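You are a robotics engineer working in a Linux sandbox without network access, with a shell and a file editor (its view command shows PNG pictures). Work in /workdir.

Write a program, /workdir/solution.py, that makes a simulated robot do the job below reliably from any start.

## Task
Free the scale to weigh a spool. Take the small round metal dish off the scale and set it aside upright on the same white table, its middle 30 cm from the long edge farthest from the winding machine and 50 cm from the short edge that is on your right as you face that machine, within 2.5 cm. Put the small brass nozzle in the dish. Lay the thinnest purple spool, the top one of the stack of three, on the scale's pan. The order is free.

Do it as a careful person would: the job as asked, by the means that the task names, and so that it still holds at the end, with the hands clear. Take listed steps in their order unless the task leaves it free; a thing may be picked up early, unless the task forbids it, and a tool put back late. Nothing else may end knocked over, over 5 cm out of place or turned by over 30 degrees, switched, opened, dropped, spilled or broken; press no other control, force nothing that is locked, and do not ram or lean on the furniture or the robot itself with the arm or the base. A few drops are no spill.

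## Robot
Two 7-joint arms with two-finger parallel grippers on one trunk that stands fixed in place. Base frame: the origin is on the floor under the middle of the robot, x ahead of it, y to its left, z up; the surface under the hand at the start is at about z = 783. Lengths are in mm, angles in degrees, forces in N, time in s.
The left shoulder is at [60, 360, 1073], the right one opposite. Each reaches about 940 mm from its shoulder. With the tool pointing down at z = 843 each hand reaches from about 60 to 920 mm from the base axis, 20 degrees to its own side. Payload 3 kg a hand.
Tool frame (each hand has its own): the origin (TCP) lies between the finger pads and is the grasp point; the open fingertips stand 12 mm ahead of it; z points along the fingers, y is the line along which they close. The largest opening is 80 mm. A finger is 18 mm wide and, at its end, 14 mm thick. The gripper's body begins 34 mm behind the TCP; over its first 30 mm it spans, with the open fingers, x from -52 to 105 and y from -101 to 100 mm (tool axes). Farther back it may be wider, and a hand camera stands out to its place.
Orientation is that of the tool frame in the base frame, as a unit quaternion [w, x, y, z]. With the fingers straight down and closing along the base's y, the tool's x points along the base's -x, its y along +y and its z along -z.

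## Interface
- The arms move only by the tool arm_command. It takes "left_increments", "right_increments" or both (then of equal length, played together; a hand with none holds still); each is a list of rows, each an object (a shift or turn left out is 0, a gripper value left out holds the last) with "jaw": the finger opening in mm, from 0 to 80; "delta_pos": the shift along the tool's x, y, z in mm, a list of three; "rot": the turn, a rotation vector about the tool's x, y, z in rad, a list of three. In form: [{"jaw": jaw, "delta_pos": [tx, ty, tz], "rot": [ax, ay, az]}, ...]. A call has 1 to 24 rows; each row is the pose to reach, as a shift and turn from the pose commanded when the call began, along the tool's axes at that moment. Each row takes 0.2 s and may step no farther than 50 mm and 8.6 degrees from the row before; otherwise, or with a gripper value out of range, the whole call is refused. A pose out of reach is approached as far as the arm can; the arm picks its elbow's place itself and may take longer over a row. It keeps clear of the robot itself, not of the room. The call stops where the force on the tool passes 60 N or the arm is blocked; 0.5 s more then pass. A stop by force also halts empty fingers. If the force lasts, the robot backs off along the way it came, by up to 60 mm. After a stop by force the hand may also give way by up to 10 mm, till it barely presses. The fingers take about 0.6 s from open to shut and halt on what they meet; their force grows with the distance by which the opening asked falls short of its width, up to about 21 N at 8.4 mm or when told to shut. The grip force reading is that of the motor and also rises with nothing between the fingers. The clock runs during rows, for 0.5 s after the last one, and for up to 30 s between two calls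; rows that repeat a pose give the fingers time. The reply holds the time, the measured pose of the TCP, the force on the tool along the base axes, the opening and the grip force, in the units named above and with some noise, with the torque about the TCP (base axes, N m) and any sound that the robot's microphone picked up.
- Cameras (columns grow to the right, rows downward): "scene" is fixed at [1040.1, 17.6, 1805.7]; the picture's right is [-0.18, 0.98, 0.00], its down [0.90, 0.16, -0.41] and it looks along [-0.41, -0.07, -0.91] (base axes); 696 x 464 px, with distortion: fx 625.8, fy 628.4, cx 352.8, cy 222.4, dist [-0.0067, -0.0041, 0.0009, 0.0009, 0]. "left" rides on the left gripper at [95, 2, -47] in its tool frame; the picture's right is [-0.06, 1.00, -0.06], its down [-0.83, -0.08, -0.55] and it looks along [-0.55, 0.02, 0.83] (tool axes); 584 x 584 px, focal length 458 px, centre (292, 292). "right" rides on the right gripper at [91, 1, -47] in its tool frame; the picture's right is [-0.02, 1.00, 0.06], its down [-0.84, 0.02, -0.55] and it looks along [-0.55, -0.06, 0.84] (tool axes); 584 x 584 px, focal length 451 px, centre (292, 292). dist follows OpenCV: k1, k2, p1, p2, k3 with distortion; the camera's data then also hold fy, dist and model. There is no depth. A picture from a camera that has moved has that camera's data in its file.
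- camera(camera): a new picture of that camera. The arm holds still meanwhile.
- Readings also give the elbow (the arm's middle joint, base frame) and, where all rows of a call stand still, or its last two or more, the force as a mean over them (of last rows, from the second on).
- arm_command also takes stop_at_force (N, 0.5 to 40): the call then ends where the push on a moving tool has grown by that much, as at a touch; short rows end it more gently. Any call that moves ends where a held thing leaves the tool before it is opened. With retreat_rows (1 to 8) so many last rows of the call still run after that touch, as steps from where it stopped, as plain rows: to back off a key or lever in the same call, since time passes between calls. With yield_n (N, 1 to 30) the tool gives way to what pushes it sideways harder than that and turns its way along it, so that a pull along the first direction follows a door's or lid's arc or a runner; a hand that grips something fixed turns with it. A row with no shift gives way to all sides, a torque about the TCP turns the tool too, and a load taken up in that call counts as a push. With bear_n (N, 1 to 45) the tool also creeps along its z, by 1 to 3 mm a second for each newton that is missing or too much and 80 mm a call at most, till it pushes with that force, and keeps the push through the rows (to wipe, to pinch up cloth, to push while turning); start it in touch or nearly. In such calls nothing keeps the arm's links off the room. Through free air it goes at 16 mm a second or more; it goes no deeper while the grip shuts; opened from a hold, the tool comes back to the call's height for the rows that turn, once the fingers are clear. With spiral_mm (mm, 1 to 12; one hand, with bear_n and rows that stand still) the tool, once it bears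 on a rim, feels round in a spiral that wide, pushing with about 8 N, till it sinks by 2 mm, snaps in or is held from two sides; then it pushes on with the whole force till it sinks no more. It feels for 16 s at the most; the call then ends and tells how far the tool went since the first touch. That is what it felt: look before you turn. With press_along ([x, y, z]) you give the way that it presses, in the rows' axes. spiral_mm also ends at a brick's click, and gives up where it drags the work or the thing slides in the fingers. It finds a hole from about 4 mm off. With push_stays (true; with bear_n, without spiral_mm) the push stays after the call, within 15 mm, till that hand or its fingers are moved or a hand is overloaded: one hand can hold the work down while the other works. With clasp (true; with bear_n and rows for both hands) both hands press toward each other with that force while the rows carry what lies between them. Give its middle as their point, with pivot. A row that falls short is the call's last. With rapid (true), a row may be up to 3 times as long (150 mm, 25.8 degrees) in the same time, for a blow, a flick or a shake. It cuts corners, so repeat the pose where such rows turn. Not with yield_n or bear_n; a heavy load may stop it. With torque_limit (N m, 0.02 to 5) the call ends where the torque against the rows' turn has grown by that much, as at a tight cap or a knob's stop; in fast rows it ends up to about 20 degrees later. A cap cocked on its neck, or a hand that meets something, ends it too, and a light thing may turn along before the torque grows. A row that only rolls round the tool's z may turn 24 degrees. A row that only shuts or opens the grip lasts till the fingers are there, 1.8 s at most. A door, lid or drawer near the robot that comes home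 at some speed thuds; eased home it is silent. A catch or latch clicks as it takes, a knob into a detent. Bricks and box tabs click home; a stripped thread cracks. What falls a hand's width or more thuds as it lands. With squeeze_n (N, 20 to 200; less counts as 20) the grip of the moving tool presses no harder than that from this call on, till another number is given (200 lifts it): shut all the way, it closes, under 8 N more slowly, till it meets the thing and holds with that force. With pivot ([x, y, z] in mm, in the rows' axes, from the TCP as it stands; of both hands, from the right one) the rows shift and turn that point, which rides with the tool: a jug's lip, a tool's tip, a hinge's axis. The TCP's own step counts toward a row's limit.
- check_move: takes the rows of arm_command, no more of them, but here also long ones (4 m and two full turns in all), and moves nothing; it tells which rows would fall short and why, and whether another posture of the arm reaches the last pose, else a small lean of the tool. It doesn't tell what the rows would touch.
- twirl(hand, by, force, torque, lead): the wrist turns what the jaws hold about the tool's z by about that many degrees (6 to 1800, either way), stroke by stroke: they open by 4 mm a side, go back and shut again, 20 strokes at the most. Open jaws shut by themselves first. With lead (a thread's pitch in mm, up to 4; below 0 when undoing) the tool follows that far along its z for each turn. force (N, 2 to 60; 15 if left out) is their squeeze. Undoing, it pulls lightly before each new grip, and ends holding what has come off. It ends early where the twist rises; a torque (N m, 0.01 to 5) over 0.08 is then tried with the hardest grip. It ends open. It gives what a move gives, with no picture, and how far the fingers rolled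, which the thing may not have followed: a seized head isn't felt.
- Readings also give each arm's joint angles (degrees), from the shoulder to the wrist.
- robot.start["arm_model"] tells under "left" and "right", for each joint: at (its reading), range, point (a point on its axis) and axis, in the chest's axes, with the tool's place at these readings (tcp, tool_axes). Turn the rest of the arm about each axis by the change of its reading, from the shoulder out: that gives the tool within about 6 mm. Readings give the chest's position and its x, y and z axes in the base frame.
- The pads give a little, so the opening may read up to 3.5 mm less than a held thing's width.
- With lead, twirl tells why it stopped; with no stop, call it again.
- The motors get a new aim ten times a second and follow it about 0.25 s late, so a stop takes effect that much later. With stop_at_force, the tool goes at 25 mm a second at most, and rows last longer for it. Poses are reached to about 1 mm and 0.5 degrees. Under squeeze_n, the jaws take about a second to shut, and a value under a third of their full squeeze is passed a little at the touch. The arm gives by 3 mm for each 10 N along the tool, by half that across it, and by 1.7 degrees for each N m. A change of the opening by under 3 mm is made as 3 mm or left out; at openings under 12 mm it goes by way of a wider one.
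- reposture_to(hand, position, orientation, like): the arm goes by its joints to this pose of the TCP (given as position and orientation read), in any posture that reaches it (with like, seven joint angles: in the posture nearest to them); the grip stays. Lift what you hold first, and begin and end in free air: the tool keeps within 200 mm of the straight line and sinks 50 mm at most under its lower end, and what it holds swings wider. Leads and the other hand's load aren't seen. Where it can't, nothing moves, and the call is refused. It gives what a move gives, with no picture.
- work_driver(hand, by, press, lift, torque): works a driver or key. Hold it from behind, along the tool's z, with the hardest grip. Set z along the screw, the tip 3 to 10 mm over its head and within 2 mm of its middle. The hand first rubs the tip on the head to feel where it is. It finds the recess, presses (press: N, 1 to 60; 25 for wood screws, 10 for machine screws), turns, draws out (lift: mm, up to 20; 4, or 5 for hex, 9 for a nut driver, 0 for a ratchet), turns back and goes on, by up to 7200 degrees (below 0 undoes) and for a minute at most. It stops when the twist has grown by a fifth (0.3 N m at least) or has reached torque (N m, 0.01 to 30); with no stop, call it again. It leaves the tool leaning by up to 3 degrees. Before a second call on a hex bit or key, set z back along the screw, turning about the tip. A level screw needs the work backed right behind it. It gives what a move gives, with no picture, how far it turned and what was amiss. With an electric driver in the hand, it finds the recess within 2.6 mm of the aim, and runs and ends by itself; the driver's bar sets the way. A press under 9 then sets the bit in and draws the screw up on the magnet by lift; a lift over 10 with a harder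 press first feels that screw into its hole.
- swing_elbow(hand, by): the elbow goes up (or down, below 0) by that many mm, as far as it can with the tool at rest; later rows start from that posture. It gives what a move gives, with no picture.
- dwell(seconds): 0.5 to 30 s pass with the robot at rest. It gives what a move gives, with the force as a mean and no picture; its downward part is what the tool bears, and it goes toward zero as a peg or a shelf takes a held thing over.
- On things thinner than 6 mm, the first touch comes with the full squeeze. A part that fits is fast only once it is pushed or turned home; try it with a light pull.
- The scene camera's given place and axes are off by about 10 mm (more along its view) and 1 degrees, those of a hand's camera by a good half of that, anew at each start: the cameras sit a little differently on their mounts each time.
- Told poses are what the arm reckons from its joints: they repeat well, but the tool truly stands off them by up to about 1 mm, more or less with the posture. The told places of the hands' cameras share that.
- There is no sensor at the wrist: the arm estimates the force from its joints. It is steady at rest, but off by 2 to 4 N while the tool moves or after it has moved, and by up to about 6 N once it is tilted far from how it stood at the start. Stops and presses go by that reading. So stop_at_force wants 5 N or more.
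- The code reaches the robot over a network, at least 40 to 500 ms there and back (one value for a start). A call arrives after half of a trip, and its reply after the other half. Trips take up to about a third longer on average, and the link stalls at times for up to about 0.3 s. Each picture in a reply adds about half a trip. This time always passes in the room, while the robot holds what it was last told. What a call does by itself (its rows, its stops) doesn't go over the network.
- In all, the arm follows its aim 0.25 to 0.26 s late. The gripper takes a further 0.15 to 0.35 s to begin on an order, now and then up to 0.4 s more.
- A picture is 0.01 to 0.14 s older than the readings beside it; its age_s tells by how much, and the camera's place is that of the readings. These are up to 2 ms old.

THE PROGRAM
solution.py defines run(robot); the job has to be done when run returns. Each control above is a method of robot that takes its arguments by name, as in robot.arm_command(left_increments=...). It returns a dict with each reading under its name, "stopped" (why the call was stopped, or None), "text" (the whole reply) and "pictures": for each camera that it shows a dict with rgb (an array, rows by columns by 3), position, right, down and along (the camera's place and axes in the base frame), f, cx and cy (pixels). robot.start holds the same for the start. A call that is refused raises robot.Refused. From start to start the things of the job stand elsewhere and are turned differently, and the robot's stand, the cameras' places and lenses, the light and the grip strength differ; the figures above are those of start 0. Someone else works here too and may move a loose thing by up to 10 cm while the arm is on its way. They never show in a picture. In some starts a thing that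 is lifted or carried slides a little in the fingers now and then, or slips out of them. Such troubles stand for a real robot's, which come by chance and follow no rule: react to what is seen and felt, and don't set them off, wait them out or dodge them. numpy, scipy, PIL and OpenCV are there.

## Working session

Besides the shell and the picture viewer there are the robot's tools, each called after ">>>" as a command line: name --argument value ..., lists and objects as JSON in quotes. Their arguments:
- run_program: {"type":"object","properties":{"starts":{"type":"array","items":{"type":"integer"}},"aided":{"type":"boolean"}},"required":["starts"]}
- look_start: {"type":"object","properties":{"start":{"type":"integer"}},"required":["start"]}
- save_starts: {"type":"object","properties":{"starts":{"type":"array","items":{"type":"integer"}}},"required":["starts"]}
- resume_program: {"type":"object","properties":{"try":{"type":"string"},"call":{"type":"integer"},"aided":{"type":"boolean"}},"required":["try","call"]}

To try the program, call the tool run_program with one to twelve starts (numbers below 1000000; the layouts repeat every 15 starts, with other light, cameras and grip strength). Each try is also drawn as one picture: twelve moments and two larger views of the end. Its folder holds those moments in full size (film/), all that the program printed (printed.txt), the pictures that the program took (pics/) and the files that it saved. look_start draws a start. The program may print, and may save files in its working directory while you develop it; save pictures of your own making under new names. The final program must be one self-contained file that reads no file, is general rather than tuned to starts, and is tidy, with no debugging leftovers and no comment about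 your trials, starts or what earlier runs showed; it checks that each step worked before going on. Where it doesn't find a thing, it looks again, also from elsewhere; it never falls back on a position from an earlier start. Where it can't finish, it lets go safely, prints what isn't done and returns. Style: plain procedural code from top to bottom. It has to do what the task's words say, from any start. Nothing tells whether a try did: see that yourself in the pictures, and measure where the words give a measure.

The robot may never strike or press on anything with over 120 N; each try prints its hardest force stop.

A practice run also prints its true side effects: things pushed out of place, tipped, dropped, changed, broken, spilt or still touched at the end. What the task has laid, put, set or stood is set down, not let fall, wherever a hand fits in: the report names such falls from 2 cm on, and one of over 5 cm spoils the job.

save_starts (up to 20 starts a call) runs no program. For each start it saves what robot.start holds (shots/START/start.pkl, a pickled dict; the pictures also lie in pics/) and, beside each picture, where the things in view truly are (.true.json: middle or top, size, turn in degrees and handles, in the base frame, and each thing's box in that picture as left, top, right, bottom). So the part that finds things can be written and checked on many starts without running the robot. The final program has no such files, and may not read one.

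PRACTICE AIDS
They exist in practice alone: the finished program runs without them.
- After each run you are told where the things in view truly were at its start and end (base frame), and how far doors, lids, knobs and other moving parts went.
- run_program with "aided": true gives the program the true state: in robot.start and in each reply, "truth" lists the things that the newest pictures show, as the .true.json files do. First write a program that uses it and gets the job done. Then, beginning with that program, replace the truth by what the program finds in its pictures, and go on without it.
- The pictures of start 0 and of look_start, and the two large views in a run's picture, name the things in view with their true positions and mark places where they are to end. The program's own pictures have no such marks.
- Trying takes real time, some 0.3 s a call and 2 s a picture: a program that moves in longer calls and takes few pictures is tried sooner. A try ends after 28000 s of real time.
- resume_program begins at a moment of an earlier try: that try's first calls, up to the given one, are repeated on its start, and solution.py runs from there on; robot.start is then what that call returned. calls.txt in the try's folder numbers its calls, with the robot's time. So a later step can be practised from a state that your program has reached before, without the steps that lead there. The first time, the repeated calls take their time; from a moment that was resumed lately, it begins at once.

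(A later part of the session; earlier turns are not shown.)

>>> run_program --starts '[1005,1006,1007,1008,1009,1010,1011,1012,1013,1014,1015,1016]' --aided false

```text
start 1005: the program ran to its end; ended at 219 s after 115 calls; force stops 0; side effects: none; picture: runs/018_start1005/film.png
truly, at the start (base frame, mm): sample pan middle [811.0, 167.0, 889.0], turned 130.0 degrees; weighing table top top [672.0, 60.0, 783.0], turned -88.0 degrees; brass nozzle middle [869.0, -293.0, 800.0], turned 30.0 degrees; filament spool middle [585.0, 140.0, 919.0], turned -22.0 degrees; counting scale pan top [880.0, 203.0, 871.0], turned -13.0 degrees; filament spool middle [585.0, 144.0, 874.0], turned -84.0 degrees; filament spool middle [590.0, 141.0, 816.0], turned -97.0 degrees; work order middle [554.0, 461.0, 783.0], its own corners [[438.0, 517.0, 783.0], [463.0, 371.0, 783.0], [670.0, 406.0, 783.0], [645.0, 552.0, 784.0]], 100% lying open; counting scale middle [872.0, 168.0, 827.0], turned -13.0 degrees; filament spool middle [642.0, -437.0, 816.0], turned -88.0 degrees
truly, at the end (base frame, mm): sample pan middle [669.0, -86.0, 801.0], turned 129.0 degrees; weighing table top top [672.0, 60.0, 783.0], turned -88.0 degrees; brass nozzle middle [674.0, -90.0, 804.0], turned 27.0 degrees; filament spool middle [882.0, 204.0, 891.0], turned -22.0 degrees; counting scale pan top [880.0, 203.0, 871.0], turned -13.0 degrees; work order middle [554.0, 461.0, 783.0], its own corners [[438.0, 517.0, 783.0], [463.0, 371.0, 783.0], [670.0, 406.0, 783.0], [645.0, 552.0, 784.0]], 100% lying open; filament spool middle [642.0, -437.0, 816.0], turned -88.0 degrees
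truly, parts that move: counting scale tare key slides from 0 (shut) to 2 (open) mm: -0 at the start, -0 to -0 on the way, -0 at the end; line fifteen winder clamp lever turns from 0 (shut) to 70 (open) degrees: 0 at the start, 0 to 0 on the way, 0 at the end; line fifteen winder spindle turns from 0 (shut) to 360 (open) degrees: 0 at the start, 0 to 0 on the way, 0 at the end
Done: the dish set aside at its spot on the table
Done: the top spool laid on the scale's pan
Done: the nozzle put in the dish

start 1006: the program ran to its end; ended at 245 s after 116 calls; force stops 0; side effects: none; picture: runs/018_start1006/film.png
truly, at the start (base frame, mm): sample pan middle [911.0, 211.0, 880.0], turned 109.0 degrees; weighing table top top [657.0, 18.0, 775.0], turned -91.0 degrees; brass nozzle middle [696.0, -343.0, 792.0], turned -146.0 degrees; filament spool middle [575.0, 95.0, 911.0], turned -4.0 degrees; counting scale pan top [863.0, 158.0, 863.0], turned -11.0 degrees; filament spool middle [573.0, 89.0, 866.0], turned -130.0 degrees; cleaning rag middle [512.0, -188.0, 775.0], its own corners [[424.0, -87.0, 776.0], [453.0, -303.0, 776.0], [592.0, -287.0, 776.0], [564.0, -72.0, 776.0]], 100% lying open; filament spool middle [606.0, -477.0, 808.0], turned -91.0 degrees; filament spool middle [573.0, 82.0, 808.0], turned -77.0 degrees; work order middle [556.0, 424.0, 775.0], its own corners [[442.0, 484.0, 775.0], [461.0, 337.0, 775.0], [669.0, 364.0, 775.0], [650.0, 511.0, 776.0]], 100% lying open; marker pen middle [873.0, -188.0, 784.0], turned 3.0 degrees
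truly, at the end (base frame, mm): sample pan middle [651.0, -126.0, 792.0], turned 137.0 degrees; weighing table top top [657.0, 18.0, 775.0], turned -91.0 degrees; brass nozzle middle [648.0, -128.0, 795.0], turned -138.0 degrees; filament spool middle [864.0, 157.0, 883.0], turned -4.0 degrees; counting scale pan top [863.0, 158.0, 863.0], turned -11.0 degrees; filament spool middle [606.0, -477.0, 808.0], turned -91.0 degrees; work order middle [556.0, 424.0, 775.0], its own corners [[442.0, 484.0, 775.0], [461.0, 337.0, 775.0], [669.0, 364.0, 775.0], [650.0, 511.0, 776.0]], 100% lying open
truly, parts that move: counting scale tare key slides from 0 (shut) to 2 (open) mm: -0 at the start, -0 to -0 on the way, -0 at the end; line fifteen winder length dial turns from 0 (shut) to 100 (open) degrees: 100 at the start, 100 to 100 on the way, 100 at the end; line fifteen winder clamp lever turns from 0 (shut) to 70 (open) degrees: 0 at the start, 0 to 0 on the way, 0 at the end; line fifteen winder reset button slides from 0 (shut) to 4 (open) mm: -0 at the start, -0 to -0 on the way, -0 at the end; line fifteen winder emergency stop knob slides from 0 (shut) to 14 (open) mm: 0 at the start, 0 to 0 on the way, 0 at the end; line fifteen winder start button slides from 0 (shut) to 4 (open) mm: -0 at the start, -0 to -0 on the way, -0 at the end
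Done: the dish set aside at its spot on the table
Done: the top spool laid on the scale's pan
Done: the nozzle put in the dish

start 1007: the program ran to its end; ended at 234 s after 115 calls; force stops 0; side effects: none; picture: runs/018_start1007/film.png
truly, at the start (base frame, mm): sample pan middle [804.0, 18.0, 894.0], turned -118.0 degrees; weighing table top top [648.0, -73.0, 789.0], turned -97.0 degrees; brass nozzle middle [780.0, -360.0, 806.0], turned -34.0 degrees; filament spool middle [592.0, 14.0, 925.0], turned -77.0 degrees; counting scale pan top [873.0, 49.0, 877.0], turned -21.0 degrees; filament spool middle [589.0, 14.0, 880.0], turned -143.0 degrees; cleaning rag middle [482.0, -261.0, 789.0], its own corners [[406.0, -152.0, 790.0], [411.0, -369.0, 790.0], [551.0, -369.0, 790.0], [546.0, -152.0, 790.0]], 100% lying open; marker pen middle [817.0, -269.0, 798.0], turned -69.0 degrees; filament spool middle [544.0, -560.0, 822.0], turned -97.0 degrees; filament spool middle [583.0, 12.0, 822.0], turned -87.0 degrees
truly, at the end (base frame, mm): sample pan middle [628.0, -215.0, 806.0], turned -120.0 degrees; weighing table top top [648.0, -73.0, 789.0], turned -97.0 degrees; brass nozzle middle [628.0, -214.0, 809.0], turned -34.0 degrees; filament spool middle [871.0, 49.0, 897.0], turned -78.0 degrees; counting scale pan top [873.0, 49.0, 877.0], turned -21.0 degrees; filament spool middle [544.0, -560.0, 822.0], turned -97.0 degrees; work order middle [592.0, 342.0, 789.0], its own corners [[485.0, 414.0, 789.0], [488.0, 266.0, 789.0], [698.0, 270.0, 789.0], [695.0, 418.0, 790.0]], 100% lying open
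truly, parts that move: counting scale tare key slides from 0 (shut) to 2 (open) mm: -0 at the start, -0 to -0 on the way, -0 at the end; line fifteen winder clamp lever turns from 0 (shut) to 70 (open) degrees: 0 at the start, 0 to 0 on the way, 0 at the end; line fifteen winder spindle turns from 0 (shut) to 360 (open) degrees: 0 at the start, 0 to 0 on the way, 0 at the end
Done: the dish set aside at its spot on the table
Done: the top spool laid on the scale's pan
Done: the nozzle put in the dish

start 1008: the program ran to its end; ended at 219 s after 102 calls; force stops 0; side effects: none; picture: runs/018_start1008/film.png
truly, at the start (base frame, mm): sample pan middle [854.0, 64.0, 894.0], turned -86.0 degrees; weighing table top top [648.0, -32.0, 788.0], turned -91.0 degrees; brass nozzle middle [730.0, -326.0, 805.0], turned -43.0 degrees; filament spool middle [580.0, 61.0, 924.0], turned 148.0 degrees; counting scale pan top [859.0, 102.0, 876.0], turned -14.0 degrees; filament spool middle [579.0, 64.0, 879.0], turned -141.0 degrees; filament spool middle [578.0, 53.0, 821.0], turned -90.0 degrees; work order middle [551.0, 375.0, 789.0], its own corners [[438.0, 436.0, 788.0], [456.0, 290.0, 788.0], [664.0, 314.0, 789.0], [647.0, 461.0, 790.0]], 100% lying open; cleaning rag middle [501.0, -236.0, 789.0], its own corners [[414.0, -135.0, 789.0], [441.0, -350.0, 789.0], [580.0, -336.0, 789.0], [554.0, -121.0, 789.0]], 100% lying open
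truly, at the end (base frame, mm): sample pan middle [642.0, -178.0, 806.0], turned -73.0 degrees; weighing table top top [648.0, -32.0, 788.0], turned -91.0 degrees; brass nozzle middle [639.0, -178.0, 809.0], turned -44.0 degrees; filament spool middle [857.0, 98.0, 896.0], turned 151.0 degrees; counting scale pan top [859.0, 102.0, 876.0], turned -14.0 degrees; filament spool middle [592.0, -527.0, 821.0], turned -91.0 degrees; work order middle [551.0, 375.0, 789.0], its own corners [[438.0, 436.0, 788.0], [456.0, 290.0, 788.0], [664.0, 314.0, 789.0], [647.0, 461.0, 790.0]], 100% lying open
truly, parts that move: counting scale tare key slides from 0 (shut) to 2 (open) mm: -0 at the start, -0 to -0 on the way, -0 at the end
Done: the dish set aside at its spot on the table
Done: the top spool laid on the scale's pan
Done: the nozzle put in the dish

start 1009: the program ran to its end; ended at 193 s after 101 calls; force stops 0; side effects: none; picture: runs/018_start1009/film.png
truly, at the start (base frame, mm): sample pan middle [923.0, 81.0, 892.0], turned -171.0 degrees; weighing table top top [671.0, -84.0, 786.0], turned -96.0 degrees; brass nozzle middle [749.0, -472.0, 803.0], turned 164.0 degrees; filament spool middle [588.0, -26.0, 922.0], turned -108.0 degrees; counting scale pan top [857.0, 24.0, 874.0], turned -9.0 degrees; filament spool middle [585.0, -21.0, 877.0], turned 64.0 degrees; filament spool middle [584.0, -6.0, 819.0], turned -115.0 degrees; work order middle [606.0, 329.0, 787.0], its own corners [[498.0, 398.0, 787.0], [504.0, 251.0, 787.0], [714.0, 260.0, 787.0], [708.0, 407.0, 788.0]], 100% lying open; filament spool middle [579.0, -574.0, 819.0], turned -96.0 degrees
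truly, at the end (base frame, mm): sample pan middle [655.0, -230.0, 804.0], turned -161.0 degrees; weighing table top top [671.0, -84.0, 786.0], turned -96.0 degrees; brass nozzle middle [652.0, -226.0, 807.0], turned 147.0 degrees; filament spool middle [858.0, 22.0, 894.0], turned -108.0 degrees; counting scale pan top [857.0, 24.0, 874.0], turned -9.0 degrees; filament spool middle [579.0, -574.0, 819.0], turned -96.0 degrees
truly, parts that move: counting scale tare key slides from 0 (shut) to 2 (open) mm: -0 at the start, -0 to -0 on the way, -0 at the end; line fifteen winder clamp lever turns from 0 (shut) to 70 (open) degrees: 0 at the start, 0 to 0 on the way, 0 at the end; line fifteen winder length dial turns from 0 (shut) to 100 (open) degrees: 100 at the start, 100 to 100 on the way, 100 at the end; line fifteen winder emergency stop knob slides from 0 (shut) to 14 (open) mm: 0 at the start, 0 to 0 on the way, 0 at the end; line fifteen winder reset button slides from 0 (shut) to 4 (open) mm: -0 at the start, -0 to -0 on the way, -0 at the end; line fifteen winder start button slides from 0 (shut) to 4 (open) mm: -0 at the start, -0 to -0 on the way, -0 at the end; line fifteen winder speed dial turns from 0 (shut) to 100 (open) degrees: 50 at the start, 50 to 50 on the way, 50 at the end
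Done: the dish set aside at its spot on the table
Done: the top spool laid on the scale's pan
Done: the nozzle put in the dish

start 1010: the program ran to its end; ended at 190 s after 102 calls; force stops 0; side effects: none; picture: runs/018_start1010/film.png
truly, at the start (base frame, mm): sample pan middle [799.0, 237.0, 892.0], turned 24.0 degrees; weighing table top top [635.0, 31.0, 786.0], turned -85.0 degrees; brass nozzle middle [814.0, -410.0, 803.0], turned -54.0 degrees; filament spool middle [561.0, 103.0, 922.0], turned 151.0 degrees; counting scale pan top [818.0, 177.0, 874.0], turned -7.0 degrees; cleaning rag middle [512.0, -189.0, 787.0], its own corners [[414.0, -98.0, 787.0], [465.0, -309.0, 787.0], [602.0, -279.0, 787.0], [551.0, -68.0, 787.0]], 100% lying open; filament spool middle [554.0, 102.0, 877.0], turned 132.0 degrees; filament spool middle [543.0, 97.0, 819.0], turned -92.0 degrees
truly, at the end (base frame, mm): sample pan middle [643.0, -116.0, 804.0], turned 24.0 degrees; weighing table top top [635.0, 31.0, 786.0], turned -85.0 degrees; brass nozzle middle [641.0, -116.0, 807.0], turned -53.0 degrees; filament spool middle [815.0, 177.0, 894.0], turned 149.0 degrees; counting scale pan top [818.0, 177.0, 874.0], turned -7.0 degrees; work order middle [492.0, 425.0, 786.0], its own corners [[373.0, 472.0, 786.0], [407.0, 328.0, 786.0], [612.0, 377.0, 786.0], [578.0, 521.0, 787.0]], 100% lying open; filament spool middle [636.0, -467.0, 819.0], turned -85.0 degrees
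truly, parts that move: line fifteen winder clamp lever turns from 0 (shut) to 70 (open) degrees: 0 at the start, 0 to 0 on the way, 0 at the end; counting scale tare key slides from 0 (shut) to 2 (open) mm: -0 at the start, -0 to -0 on the way, -0 at the end
Done: the dish set aside at its spot on the table
Done: the top spool laid on the scale's pan
Done: the nozzle put in the dish

start 1011: the program ran to its end; ended at 181 s after 100 calls; force stops 0; side effects: none; picture: runs/018_start1011/film.png
truly, at the start (base frame, mm): sample pan middle [916.0, 178.0, 879.0], turned -177.0 degrees; weighing table top top [713.0, 39.0, 773.0], turned -91.0 degrees; brass nozzle middle [819.0, -393.0, 790.0], turned -73.0 degrees; filament spool middle [603.0, 117.0, 909.0], turned -63.0 degrees; counting scale pan top [882.0, 189.0, 861.0], turned -11.0 degrees; filament spool middle [602.0, 113.0, 864.0], turned -179.0 degrees; cleaning rag middle [568.0, -166.0, 774.0], its own corners [[481.0, -66.0, 774.0], [509.0, -281.0, 774.0], [649.0, -266.0, 774.0], [620.0, -51.0, 774.0]], 100% lying open; filament spool middle [612.0, 118.0, 806.0], turned -109.0 degrees
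truly, at the end (base frame, mm): sample pan middle [706.0, -109.0, 791.0], turned -178.0 degrees; weighing table top top [713.0, 39.0, 773.0], turned -91.0 degrees; brass nozzle middle [704.0, -109.0, 794.0], turned -73.0 degrees; filament spool middle [881.0, 186.0, 881.0], turned -63.0 degrees; counting scale pan top [882.0, 189.0, 861.0], turned -11.0 degrees; filament spool middle [662.0, -456.0, 806.0], turned -91.0 degrees; work order middle [614.0, 445.0, 773.0], its own corners [[500.0, 506.0, 773.0], [519.0, 359.0, 773.0], [727.0, 385.0, 773.0], [709.0, 532.0, 774.0]], 100% lying open
truly, parts that move: counting scale tare key slides from 0 (shut) to 2 (open) mm: -0 at the start, -0 to -0 on the way, -0 at the end; line fifteen winder clamp lever turns from 0 (shut) to 70 (open) degrees: 0 at the start, 0 to 0 on the way, 0 at the end
Done: the dish set aside at its spot on the table
Done: the top spool laid on the scale's pan
Done: the nozzle put in the dish

start 1012: the program ran to its end; ended at 184 s after 101 calls; force stops 0; side effects: none; picture: runs/018_start1012/film.png
truly, at the start (base frame, mm): sample pan middle [901.0, 170.0, 878.0], turned -117.0 degrees; brass nozzle middle [861.0, -216.0, 789.0], turned -132.0 degrees; filament spool middle [567.0, 121.0, 908.0], turned -40.0 degrees; counting scale pan top [843.0, 189.0, 860.0], turned -16.0 degrees; marker pen middle [765.0, -142.0, 781.0], turned -63.0 degrees; filament spool middle [565.0, 120.0, 863.0], turned 80.0 degrees; cleaning rag middle [508.0, -151.0, 773.0], its own corners [[419.0, -52.0, 773.0], [452.0, -267.0, 773.0], [591.0, -249.0, 773.0], [558.0, -34.0, 773.0]], 100% lying open; filament spool middle [567.0, 126.0, 805.0], turned -93.0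 degrees; filament spool middle [608.0, -439.0, 805.0], turned -90.0 degrees; counting scale tare key middle [868.0, 26.0, 825.0], slid to -0.0 (shut 0.0, open 2.0); work order middle [541.0, 462.0, 772.0], its own corners [[426.0, 519.0, 772.0], [448.0, 373.0, 772.0], [656.0, 404.0, 772.0], [634.0, 550.0, 773.0]], 100% lying open
truly, at the end (base frame, mm): sample pan middle [643.0, -88.0, 790.0], turned -72.0 degrees; brass nozzle middle [648.0, -89.0, 793.0], turned -132.0 degrees; filament spool middle [843.0, 189.0, 880.0], turned -41.0 degrees; counting scale pan top [843.0, 189.0, 860.0], turned -16.0 degrees; filament spool middle [608.0, -439.0, 805.0], turned -90.0 degrees; work order middle [541.0, 462.0, 772.0], its own corners [[426.0, 519.0, 772.0], [448.0, 373.0, 772.0], [656.0, 404.0, 772.0], [634.0, 550.0, 773.0]], 100% lying open
truly, parts that move: counting scale tare key slides from 0 (shut) to 2 (open) mm: -0 at the start, -0 to -0 on the way, -0 at the end; line fifteen winder clamp lever turns from 0 (shut) to 70 (open) degrees: 0 at the start, 0 to 0 on the way, 0 at the end; line fifteen winder spindle turns from 0 (shut) to 360 (open) degrees: 0 at the start, 0 to 0 on the way, 0 at the end
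Done: the dish set aside at its spot on the table
Done: the top spool laid on the scale's pan
Done: the nozzle put in the dish

start 1013: the program ran to its end; ended at 190 s after 102 calls; force stops 0; side effects: none; picture: runs/018_start1013/film.png
truly, at the start (base frame, mm): sample pan middle [772.0, 222.0, 880.0], turned 23.0 degrees; weighing table top top [666.0, 75.0, 775.0], turned -85.0 degrees; brass nozzle middle [872.0, -212.0, 792.0], turned -71.0 degrees; filament spool middle [552.0, 145.0, 911.0], turned -14.0 degrees; counting scale pan top [802.0, 223.0, 863.0], turned 5.0 degrees; filament spool middle [551.0, 153.0, 866.0], turned 102.0 degrees; filament spool middle [550.0, 138.0, 808.0], turned -89.0 degrees; work order middle [526.0, 469.0, 775.0], its own corners [[407.0, 518.0, 775.0], [440.0, 373.0, 775.0], [645.0, 421.0, 775.0], [612.0, 565.0, 776.0]], 100% lying open
truly, at the end (base frame, mm): sample pan middle [674.0, -72.0, 792.0], turned 22.0 degrees; weighing table top top [666.0, 75.0, 775.0], turned -85.0 degrees; brass nozzle middle [679.0, -71.0, 795.0], turned -72.0 degrees; filament spool middle [806.0, 225.0, 883.0], turned -13.0 degrees; counting scale pan top [802.0, 223.0, 863.0], turned 5.0 degrees; work order middle [526.0, 469.0, 775.0], its own corners [[407.0, 518.0, 775.0], [440.0, 373.0, 775.0], [645.0, 421.0, 775.0], [612.0, 565.0, 776.0]], 100% lying open; filament spool middle [664.0, -423.0, 808.0], turned -85.0 degrees
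truly, parts that move: counting scale tare key slides from 0 (shut) to 2 (open) mm: -0 at the start, -0 to -0 on the way, -0 at the end; line fifteen winder clamp lever turns from 0 (shut) to 70 (open) degrees: 0 at the start, 0 to 0 on the way, 0 at the end
Done: the dish set aside at its spot on the table
Done: the top spool laid on the scale's pan
Done: the nozzle put in the dish

start 1014: the program ran to its end; ended at 186 s after 100 calls; force stops 0; side effects: magenta was pushed out of place; picture: runs/018_start1014/film.png
truly, at the start (base frame, mm): sample pan middle [839.0, 43.0, 879.0], turned 13.0 degrees; weighing table top top [646.0, -71.0, 773.0], turned -93.0 degrees; brass nozzle middle [769.0, -388.0, 790.0], turned -120.0 degrees; filament spool middle [589.0, -8.0, 909.0], turned 127.0 degrees; counting scale pan top [868.0, 57.0, 861.0], turned -13.0 degrees; filament spool middle [588.0, -4.0, 864.0], turned -129.0 degrees; filament spool middle [587.0, 2.0, 806.0], turned -98.0 degrees; work order middle [565.0, 340.0, 774.0], its own corners [[455.0, 405.0, 774.0], [466.0, 258.0, 774.0], [676.0, 274.0, 774.0], [664.0, 422.0, 775.0]], 100% lying open; counting scale middle [860.0, 21.0, 817.0], turned -13.0 degrees
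truly, at the end (base frame, mm): sample pan middle [632.0, -218.0, 791.0], turned 12.0 degrees; weighing table top top [646.0, -71.0, 773.0], turned -93.0 degrees; brass nozzle middle [632.0, -219.0, 794.0], turned -117.0 degrees; filament spool middle [861.0, 57.0, 881.0], turned 133.0 degrees; counting scale pan top [868.0, 56.0, 861.0], turned -13.0 degrees; filament spool middle [571.0, -563.0, 806.0], turned -93.0 degrees; work order middle [565.0, 340.0, 774.0], its own corners [[455.0, 405.0, 774.0], [466.0, 258.0, 774.0], [676.0, 274.0, 774.0], [664.0, 422.0, 775.0]], 100% lying open
truly, parts that move: counting scale tare key slides from 0 (shut) to 2 (open) mm: -0 at the start, -0 to -0 on the way, -0 at the end; line fifteen winder spindle turns from 0 (shut) to 360 (open) degrees: 0 at the start, 0 to 0 on the way, 0 at the end
Done: the dish set aside at its spot on the table
Done: the top spool laid on the scale's pan
Done: the nozzle put in the dish

start 1015: the program ran to its end; ended at 199 s after 114 calls; force stops 0; side effects: none; picture: runs/018_start1015/film.png
truly, at the start (base frame, mm): sample pan middle [833.0, 139.0, 891.0], turned 2.0 degrees; weighing table top top [709.0, -33.0, 786.0], turned -94.0 degrees; brass nozzle middle [905.0, -277.0, 802.0], turned -131.0 degrees; filament spool middle [614.0, 37.0, 921.0], turned 98.0 degrees; counting scale pan top [875.0, 97.0, 873.0], turned -14.0 degrees; filament spool middle [610.0, 36.0, 876.0], turned -165.0 degrees; cleaning rag middle [554.0, -230.0, 786.0], its own corners [[472.0, -126.0, 786.0], [489.0, -342.0, 786.0], [629.0, -334.0, 786.0], [612.0, -117.0, 786.0]], 100% lying open; filament spool middle [618.0, 40.0, 818.0], turned -108.0 degrees
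truly, at the end (base frame, mm): sample pan middle [695.0, -178.0, 803.0], turned 16.0 degrees; weighing table top top [709.0, -33.0, 786.0], turned -94.0 degrees; brass nozzle middle [700.0, -180.0, 806.0], turned -145.0 degrees; filament spool middle [877.0, 97.0, 893.0], turned 98.0 degrees; counting scale pan top [875.0, 97.0, 873.0], turned -14.0 degrees; filament spool middle [633.0, -525.0, 818.0], turned -94.0 degrees; work order middle [630.0, 378.0, 786.0], its own corners [[519.0, 444.0, 786.0], [531.0, 296.0, 786.0], [740.0, 312.0, 786.0], [729.0, 460.0, 787.0]], 100% lying open
truly, parts that move: counting scale tare key slides from 0 (shut) to 2 (open) mm: -0 at the start, -0 to -0 on the way, -0 at the end; line fifteen winder clamp lever turns from 0 (shut) to 70 (open) degrees: 0 at the start, 0 to 0 on the way, 0 at the end
Done: the dish set aside at its spot on the table
Done: the top spool laid on the scale's pan
Done: the nozzle put in the dish

start 1016: the program ran to its end; ended at 203 s after 102 calls; force stops 0; side effects: none; picture: runs/018_start1016/film.png
truly, at the start (base frame, mm): sample pan middle [843.0, -16.0, 890.0], turned 17.0 degrees; weighing table top top [624.0, -88.0, 784.0], turned -95.0 degrees; brass nozzle middle [788.0, -576.0, 801.0], turned 46.0 degrees; filament spool middle [550.0, -12.0, 920.0], turned -174.0 degrees; counting scale pan top [836.0, 38.0, 872.0], turned -18.0 degrees; filament spool middle [553.0, -11.0, 875.0], turned -27.0 degrees; cleaning rag middle [463.0, -281.0, 785.0], its own corners [[384.0, -174.0, 785.0], [395.0, -391.0, 785.0], [535.0, -387.0, 785.0], [524.0, -170.0, 785.0]], 100% lying open; filament spool middle [547.0, -13.0, 817.0], turned -110.0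 degrees; counting scale middle [825.0, 4.0, 828.0], turned -18.0 degrees; work order middle [558.0, 325.0, 785.0], its own corners [[449.0, 394.0, 785.0], [456.0, 246.0, 785.0], [666.0, 256.0, 785.0], [659.0, 403.0, 786.0]], 100% lying open; counting scale tare key middle [856.0, -126.0, 837.0], slid to -0.0 (shut 0.0, open 2.0)
truly, at the end (base frame, mm): sample pan middle [607.0, -230.0, 802.0], turned 35.0 degrees; weighing table top top [624.0, -88.0, 784.0], turned -95.0 degrees; brass nozzle middle [604.0, -233.0, 805.0], turned 44.0 degrees; filament spool middle [836.0, 39.0, 892.0], turned -174.0 degrees; counting scale pan top [836.0, 38.0, 872.0], turned -18.0 degrees; filament spool middle [533.0, -578.0, 817.0], turned -95.0 degrees; work order middle [558.0, 325.0, 785.0], its own corners [[449.0, 394.0, 785.0], [456.0, 246.0, 785.0], [666.0, 256.0, 785.0], [659.0, 403.0, 786.0]], 100% lying open; cleaning rag middle [463.0, -281.0, 785.0], its own corners [[384.0, -174.0, 785.0], [395.0, -391.0, 785.0], [535.0, -387.0, 785.0], [524.0, -170.0, 785.0]], 100% lying open
truly, parts that move: counting scale tare key slides from 0 (shut) to 2 (open) mm: -0 at the start, -0 to -0 on the way, -0 at the end; line fifteen winder clamp lever turns from 0 (shut) to 70 (open) degrees: 0 at the start, 0 to 0 on the way, 0 at the end; line fifteen winder spindle turns from 0 (shut) to 360 (open) degrees: 0 at the start, 0 to 0 on the way, 0 at the end
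Done: the dish set aside at its spot on the table
Done: the top spool laid on the scale's pan
Done: the nozzle put in the dish
```

View /workdir/runs/018_start1014/film.png

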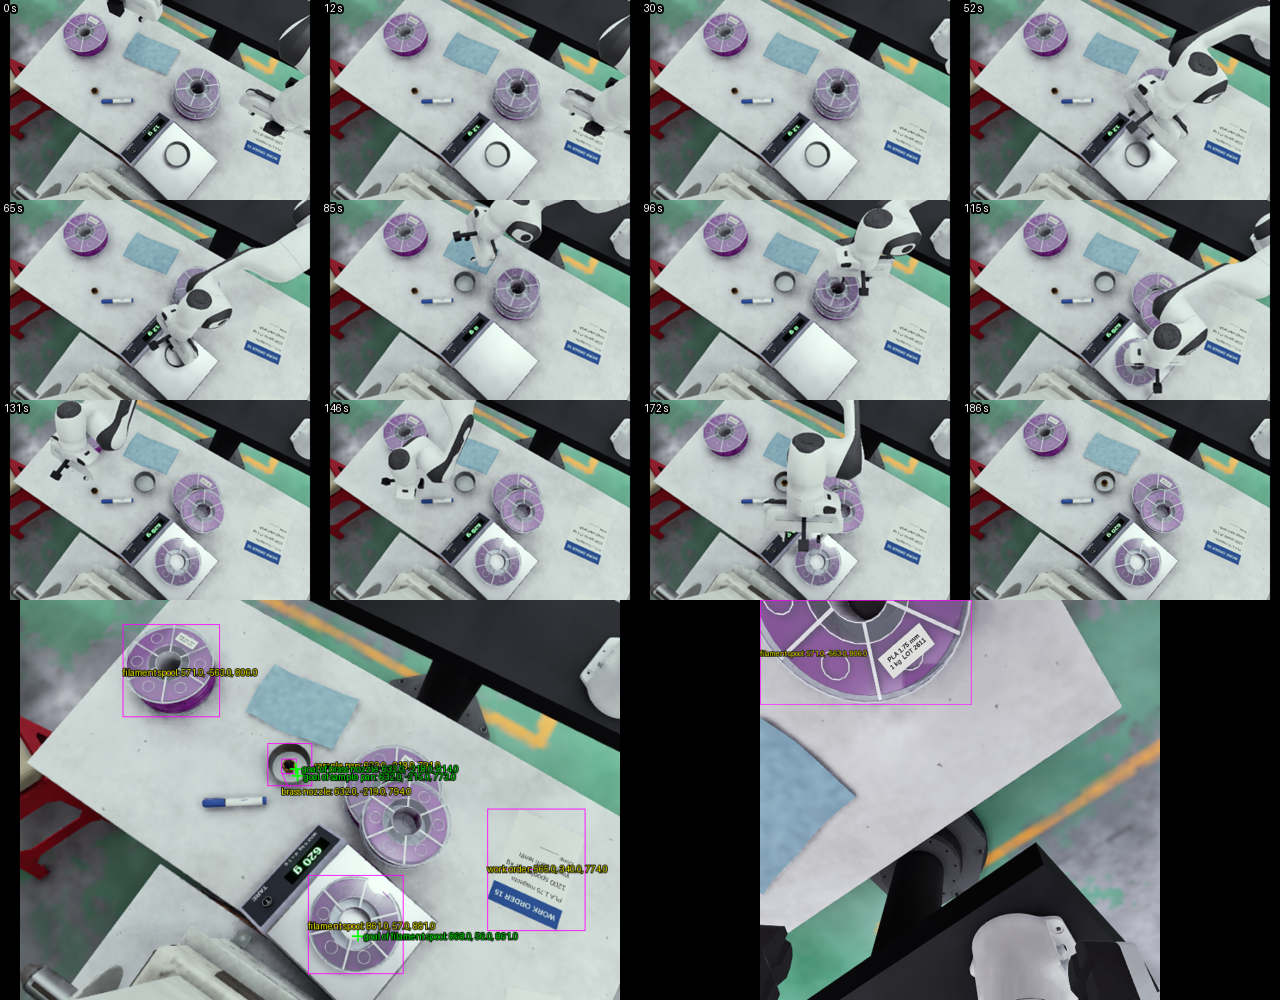

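```bash
cd /workdir && ls runs/018_start1014 runs/018_start1014/pics runs/018_start1014/film && cut -c1-220 runs/018_start1014/calls.txt && cat runs/018_start1014/printed.txt && cat mont.py
```

```text
runs/018_start1014:
calls.txt
film
film.png
pics
printed.txt
solution.py

runs/018_start1014/film:
00_0s.png
01_12s.png
02_30s.png
03_52s.png
04_65s.png
05_85s.png
06_96s.png
07_115s.png
08_131s.png
09_146s.png
10_172s.png
11_186s.png

runs/018_start1014/pics:
000_left.json
000_left.png
000_right.json
000_right.png
000_scene.json
000_scene.png
002_right.json
002_right.png
005_right.json
005_right.png
007_right.json
007_right.png
010_right.json
010_right.png
012_right.json
012_right.png
015_right.json
015_right.png
019_left.json
019_left.png
021_left.json
021_left.png
024_left.json
024_left.png
026_left.json
026_left.png
029_left.json
029_left.png
031_left.json
031_left.png
034_left.json
034_left.png
036_left.json
036_left.png
040_left.json
040_left.png
055_left.json
055_left.png
057_left.json
057_left.png
059_left.json
059_left.png
062_left.json
062_left.png
066_left.json
066_left.png
080_left.json
080_left.png
083_left.json
083_left.png
087_right.json
087_right.png
089_right.json
089_right.png
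093_right.json
093_right.png
100_right.json
100_right.png
108_right.json
108_right.png
110_right.json
110_right.png
112_right.json
112_right.png
114_right.json
114_right.png
117_right.json
117_right.png
119_right.json
119_right.png
121_right.json
121_right.png
123_right.json
123_right.png
1 2.5 s arm_command
2 2.6 s camera
3 5.4 s arm_command
4 5.6 s camera
5 8.6 s arm_command
6 8.8 s camera
7 12.1 s arm_command
8 12.3 s camera
9 14.7 s arm_command
10 15.1 s camera
11 18.1 s arm_command
12 18.2 s camera
13 21.6 s arm_command
14 24.1 s arm_command
15 24.2 s camera
16 27.2 s arm_command
17 27.4 s camera
18 30.2 s arm_command
19 30.4 s camera
20 32.5 s arm_command
21 32.7 s camera
22 35.2 s arm_command
23 35.4 s camera
24 38.1 s arm_command
25 38.3 s camera
26 52.5 s arm_command
27 52.6 s camera
28 54.6 s arm_command
29 54.9 s camera
30 58.5 s arm_command
31 61.3 s arm_command
32 61.5 s camera
33 64.7 s arm_command
34 66.2 s arm_command
35 67.6 s arm_command
36 71.9 s arm_command
37 73.8 s arm_command
38 76.0 s arm_command
39 78.7 s arm_command
40 80.7 s arm_command
41 83.0 s arm_command
42 85.1 s arm_command
43 85.2 s camera
44 87.0 s arm_command
45 87.2 s camera
46 89.9 s arm_command
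47 90.1 s camera
48 91.7 s arm_command
49 91.9 s camera
50 95.9 s arm_command
51 98.0 s arm_command
52 98.1 s camera
53 101.4 s arm_command
54 103.7 s arm_command
55 105.2 s arm_command
56 108.7 s arm_command
57 110.7 s arm_command
58 112.0 s arm_command
59 113.3 s arm_command
60 115.2 s arm_command
61 117.5 s arm_command
62 120.6 s arm_command
63 120.7 s camera
64 122.3 s arm_command
65 122.5 s camera
66 127.5 s arm_command
67 130.7 s arm_command
68 130.9 s camera
69 132.6 s arm_command
70 132.8 s camera
71 136.4 s arm_command
72 138.6 s arm_command
73 138.8 s camera
74 142.1 s arm_command
75 144.1 s arm_command
76 146.0 s arm_command
77 148.7 s arm_command
78 150.4 s arm_command
79 150.6 s camera
80 153.8 s arm_command
81 156.2 s arm_command
82 157.8 s arm_command
83 160.1 s arm_command
84 162.1 s arm_command
85 162.3 s camera
86 164.0 s arm_command
87 164.2 s camera
88 167.2 s arm_command
89 167.4 s camera
90 169.2 s arm_command
91 169.3 s camera
92 172.2 s arm_command
93 172.4 s camera
94 174.4 s arm_command
95 174.6 s camera
96 179.3 s arm_command
97 179.4 s camera
98 181.1 s arm_command
99 181.2 s camera
100 186.0 s arm_command
Done: the dish set aside at its spot on the table
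Done: the top spool laid on the scale's pan
Done: the nozzle put in the dish
import sys
from PIL import Image, ImageDraw
out,cols,sc=sys.argv[1],int(sys.argv[2]),float(sys.argv[3]);fs=sys.argv[4:]
ims=[Image.open(f).convert('RGB') for f in fs];ims=[i.resize((int(i.width*sc),int(i.height*sc)),Image.LANCZOS) for i in ims]
w=max(i.width for i in ims);h=max(i.height for i in ims)
M=Image.new('RGB',(w*cols,h*((len(ims)+cols-1)//cols)))
for k,i in enumerate(ims):
    ImageDraw.Draw(i).text((3,3),fs[k][-34:],fill=(255,0,0));M.paste(i,(w*(k%cols),h*(k//cols)))
M.save(out)
```

```bash
cd /workdir && R=runs/018_start1014 && python3 mont.py /tmp/m.png 3 0.9 $R/pics/059_left.png $R/pics/062_left.png $R/pics/066_left.png $R/pics/080_left.png $R/film/06_96s.png $R/film/07_115s.png; cat src/dev.py; grep -n "DEV(" src/*.py
```

```text
# ---- development logging
import pickle, sys, traceback
np.set_printoptions(precision=1, suppress=True, linewidth=250, legacy='1.25')
_LOG, _LAST, _OUT = [], {}, []
def DEV(*a): _OUT.append('%3d %5.0f ' % (len(_LOG), _LAST.get('t', 0)) + ' '.join(str(x) for x in a).replace('array', ''))
def TRUE(name):
    n = {'dish': 'sample pan', 'spool': 'filament spool', 'nozzle': 'brass nozzle'}[name]
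    return ''.join('TRUE %s %s' % (t['centre'], t['tilt']) for t in _LAST.get('truth') or [] if t['name'] == n and (name != 'spool' or max(t['size'][:2]) < 167 or t['tilt'] > 3))
_make_view, _command, _run = make_view, command, run
def make_view(s, camera, picture):
    f = sys._getframe(2); f2 = f.f_back
    _LOG.append({**picture, 'cam': camera, 'tag': 'survey' if 'scale' not in s else f.f_code.co_name + ':' + str(f.f_locals.get('name', f2.f_locals.get('name'))), 'truth': _LAST.get('truth') or [],
                 'reading': {k: v for k, v in s['reading'].items() if k not in ('pictures', 'truth', 'arm_model')},
                 'state': pickle.loads(pickle.dumps({k: ({a: b for a, b in v.items() if a != 'views'} if isinstance(v, dict) else v) for k, v in s.items() if k not in ('robot', 'reading')}))})
    return _make_view(s, camera, picture)
def take(s, camera):
    r = s['robot'].camera(camera=camera); _LAST['truth'] = r.get('truth')
    return make_view(s, camera, r['pictures'][camera])
def command(s, hand, rows, **o):
    r = _command(s, hand, rows, **o); _LAST['t'] = s['reading']['time_s']
    snd = [l for l in s['reading']['text'].split('\n') if 'sound' in l or 'heard' in l or 'thud' in l]
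    if (r and 'as much as was asked' not in r) or snd: DEV('STOP', sys._getframe(2).f_code.co_name, r and r[:90], snd, s['reading'][hand + '_position'])
    return r
def run(robot):
    _LAST['truth'] = robot.start.get('truth')
    try: _run(robot)
    finally:
        pickle.dump(_LOG, open('log.pkl', 'wb')); open('dev.txt', 'w').write('\n'.join(_OUT) + '\n')
src/b_motion.py:176:        DEV("ease", round(left, 1), bool(stopped), "")
src/c_camera.py:141:    DEV("calibration", agreeing, len(misses(unknowns, matches)), np.median(np.linalg.norm(misses(unknowns, matches), axis=1)).round(2), unknowns.round(1))
src/d_see.py:226:    DEV("table", round(yaw, 1), np.round([near_length, right_length, far_length]), -far - near)
src/dev.py:7:def DEV(*a): _OUT.append('%3d %5.0f ' % (len(_LOG), _LAST.get('t', 0)) + ' '.join(str(x) for x in a).replace('array', ''))
src/dev.py:24:    if (r and 'as much as was asked' not in r) or snd: DEV('STOP', sys._getframe(2).f_code.co_name, r and r[:90], snd, s['reading'][hand + '_position'])
src/e_look.py:146:    DEV("fits", name, flat["centre"], round(flat["fit"], 2), tilted["centre"], round(tilted["fit"], 2), round(tilt_of(tilted["axes"][:, 2])))
src/e_look.py:163:        DEV("scale", scale["centre"] - pan, round(scale["fit"], 2))
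src/e_look.py:185:        DEV("locate", name, attempt, found and (found["centre"], round(found["fit"], 2), round(tilt_of(found["axes"][:, 2])), round(found["size"], 3)), TRUE(name))
src/e_look.py:200:        DEV("still", name, round(nozzle["fit"], 2), nozzle["centre"] - thing["centre"], TRUE(name))
src/e_look.py:204:        DEV("still", name, round(wire_fit([view], WIRES[name], thing["centre"][None], frame[None], 4.5)[0], 2), thing["centre"], TRUE(name))
src/e_look.py:223:    DEV("survey", height, dish_spot(s), scale["centre"], round(scale["fit"], 2), spool["centre"], round(spool["fit"], 2))
src/e_look.py:229:    DEV("big", big["centre"], round(big["fit"], 2))
src/e_look.py:234:        DEV("first", name, thing and (thing["centre"], round(thing["fit"], 2)))
src/f_task.py:116:    DEV("plan", name, round(best["cost"], 2), "hand" in best and (best["hand"], best["grip"][0], tool_angles(best["hand"], best["grip"][1]), best["end"][0], tool_angles(best["hand"], best["end"][1])))
src/f_task.py:153:    DEV("gripped", name, s["reading"][hand + "_finger_gap"], s["reading"][hand + "_grip_force"])
src/f_task.py:180:        DEV("carried", name, stopped and stopped[:60], s["reading"][hand + "_finger_gap"], tool_pose(s, hand)[0])
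src/f_task.py:191:    DEV("lowered", round(tool_pose(s, hand)[0][2] - place[2], 1), s["reading"][hand + "_ft_force"], s["reading"][hand + "_finger_gap"])
```

View /tmp/m.png

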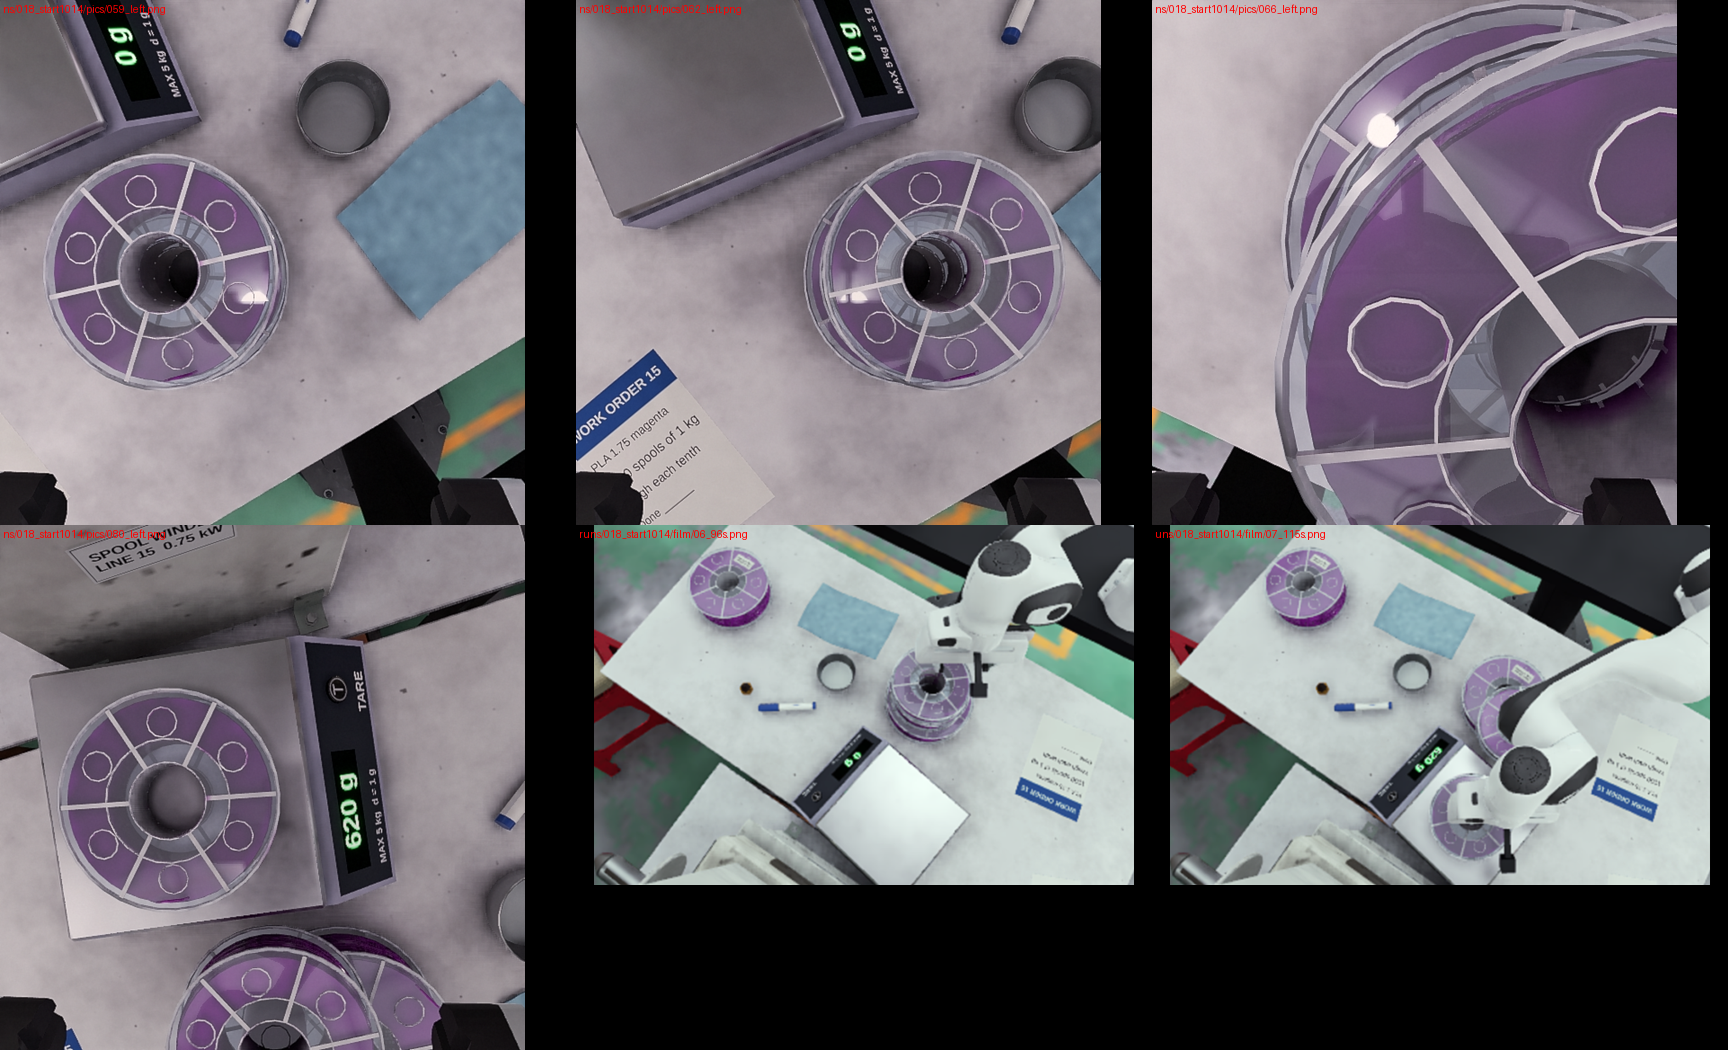

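```bash
cd /workdir && cp solution.py final_v2.py && cp -r src src_v2 && cat > solution.py <<'E'
def run(robot):
    r = robot.start
    print({k: r[k] for k in r if k.startswith('left') and 'joint' not in k}, r.get('stopped'))
    for c in ('scene', 'left'):
        r = robot.camera(camera=c)
        for t in r.get('truth') or []:
            if 'spool' in t['name']: print(c, t['centre'], t['tilt'], t['size'])
E
```

```text
(no output)
```

>>> resume_program --try "018_start1014" --call 55 --aided true

```text
start 1014: the program ran to its end; ended at 106 s after 2 calls; force stops 0; side effects: magenta is still touched; picture: runs/019_start1014/film.png
truly, at the start (base frame, mm): sample pan middle [839.0, 43.0, 879.0], turned 13.0 degrees; weighing table top top [646.0, -71.0, 773.0], turned -93.0 degrees; brass nozzle middle [769.0, -388.0, 790.0], turned -120.0 degrees; filament spool middle [589.0, -8.0, 909.0], turned 127.0 degrees; counting scale pan top [868.0, 57.0, 861.0], turned -13.0 degrees; filament spool middle [588.0, -4.0, 864.0], turned -129.0 degrees; filament spool middle [587.0, 2.0, 806.0], turned -98.0 degrees; work order middle [565.0, 340.0, 774.0], its own corners [[455.0, 405.0, 774.0], [466.0, 258.0, 774.0], [676.0, 274.0, 774.0], [664.0, 422.0, 775.0]], 100% lying open; counting scale middle [860.0, 21.0, 817.0], turned -13.0 degrees
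truly, at the end (base frame, mm): sample pan middle [632.0, -218.0, 791.0], turned 12.0 degrees; weighing table top top [646.0, -71.0, 773.0], turned -93.0 degrees; brass nozzle middle [769.0, -388.0, 790.0], turned -120.0 degrees; filament spool middle [591.0, -5.0, 929.0], turned 130.0 degrees; counting scale pan top [868.0, 57.0, 861.0], turned -13.0 degrees; filament spool middle [589.0, -4.0, 864.0], turned -128.0 degrees; filament spool middle [587.0, 2.0, 806.0], turned -98.0 degrees; counting scale middle [860.0, 21.0, 817.0], turned -13.0 degrees; work order middle [565.0, 340.0, 774.0], its own corners [[455.0, 405.0, 774.0], [466.0, 258.0, 774.0], [676.0, 274.0, 774.0], [664.0, 422.0, 775.0]], 100% lying open; cleaning rag middle [491.0, -269.0, 774.0], its own corners [[409.0, -165.0, 774.0], [427.0, -381.0, 774.0], [566.0, -372.0, 774.0], [548.0, -156.0, 774.0]], 100% lying open; filament spool middle [571.0, -563.0, 806.0], turned -93.0 degrees; counting scale tare key middle [904.0, -105.0, 826.0], slid to -0.0 (shut 0.0, open 2.0); marker pen middle [758.0, -279.0, 782.0], turned -57.0 degrees
truly, parts that move: counting scale tare key slides from 0 (shut) to 2 (open) mm: -0 at the start, -0 to -0 on the way, -0 at the end; line fifteen winder clamp lever turns from 0 (shut) to 70 (open) degrees: 0 at the start, 0 to 0 on the way, 0 at the end
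{'left_position': [562.9, 39.0, 928.8], 'left_orientation': [-0.031, 0.961, 0.255, 0.097], 'left_ft_force': [-1.0, 0.3, -5.7], 'left_ft_torque': [0.23, 0.13, -0.1], 'left_finger_gap': 56.0, 'left_grip_force': 24.0, 'left_elbow': [221.2, 292.0, 1349.1]} None
scene [591.0, -5.0, 929.0] 0 [164.0, 165.0, 40.0]
scene [589.0, -4.0, 864.0] 0 [168.0, 169.0, 50.0]
scene [587.0, 2.0, 806.0] 0 [198.0, 199.0, 66.0]
scene [571.0, -563.0, 806.0] 0 [198.0, 199.0, 66.0]
left [591.0, -5.0, 929.0] 0 [164.0, 165.0, 40.0]
left [589.0, -4.0, 864.0] 0 [168.0, 169.0, 50.0]
left [587.0, 2.0, 806.0] 0 [198.0, 199.0, 66.0]
left [571.0, -563.0, 806.0] 0 [198.0, 199.0, 66.0]
```

>>> resume_program --try "018_start1014" --call 56 --aided true

```text
start 1014: the program ran to its end; ended at 109 s after 2 calls; force stops 0; side effects: magenta was pushed out of place; magenta is still touched; picture: runs/020_start1014/film.png
truly, at the start (base frame, mm): sample pan middle [839.0, 43.0, 879.0], turned 13.0 degrees; weighing table top top [646.0, -71.0, 773.0], turned -93.0 degrees; brass nozzle middle [769.0, -388.0, 790.0], turned -120.0 degrees; filament spool middle [589.0, -8.0, 909.0], turned 127.0 degrees; counting scale pan top [868.0, 57.0, 861.0], turned -13.0 degrees; filament spool middle [588.0, -4.0, 864.0], turned -129.0 degrees; filament spool middle [587.0, 2.0, 806.0], turned -98.0 degrees; work order middle [565.0, 340.0, 774.0], its own corners [[455.0, 405.0, 774.0], [466.0, 258.0, 774.0], [676.0, 274.0, 774.0], [664.0, 422.0, 775.0]], 100% lying open; counting scale middle [860.0, 21.0, 817.0], turned -13.0 degrees
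truly, at the end (base frame, mm): sample pan middle [632.0, -218.0, 791.0], turned 12.0 degrees; weighing table top top [646.0, -71.0, 773.0], turned -93.0 degrees; brass nozzle middle [769.0, -388.0, 790.0], turned -120.0 degrees; filament spool middle [785.0, 39.0, 898.0], turned 132.0 degrees; counting scale pan top [868.0, 57.0, 861.0], turned -13.0 degrees; filament spool middle [650.0, 12.0, 866.0], turned -130.0 degrees; counting scale middle [860.0, 21.0, 817.0], turned -13.0 degrees; filament spool middle [587.0, 2.0, 806.0], turned -98.0 degrees; counting scale tare key middle [904.0, -105.0, 826.0], slid to -0.0 (shut 0.0, open 2.0); work order middle [565.0, 340.0, 774.0], its own corners [[455.0, 405.0, 774.0], [466.0, 258.0, 774.0], [676.0, 274.0, 774.0], [664.0, 422.0, 775.0]], 100% lying open; filament spool middle [571.0, -563.0, 806.0], turned -93.0 degrees; marker pen middle [758.0, -279.0, 782.0], turned -57.0 degrees; shift slip middle [863.0, 452.0, 774.0], its own corners [[775.0, 475.0, 774.0], [812.0, 377.0, 774.0], [950.0, 429.0, 774.0], [913.0, 527.0, 774.0]], 100% lying open
truly, parts that move: counting scale tare key slides from 0 (shut) to 2 (open) mm: -0 at the start, -0 to -0 on the way, -0 at the end
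{'left_position': [765.2, 86.4, 916.5], 'left_orientation': [-0.03, 0.96, 0.256, 0.106], 'left_ft_force': [-2.2, 0.9, 5.1], 'left_ft_torque': [0.2, -0.08, 0.03], 'left_finger_gap': 59.2, 'left_grip_force': 23.3, 'left_elbow': [329.2, 287.0, 1243.1]} None
scene [784.0, 39.0, 898.0] 12 [164.0, 165.0, 40.0]
scene [650.0, 12.0, 866.0] 2 [168.0, 169.0, 50.0]
scene [587.0, 2.0, 806.0] 0 [198.0, 199.0, 66.0]
scene [571.0, -563.0, 806.0] 0 [198.0, 199.0, 66.0]
left [784.0, 39.0, 898.0] 12 [164.0, 165.0, 40.0]
left [650.0, 12.0, 866.0] 3 [168.0, 169.0, 50.0]
left [587.0, 2.0, 806.0] 0 [198.0, 199.0, 66.0]
left [571.0, -563.0, 806.0] 0 [198.0, 199.0, 66.0]
```

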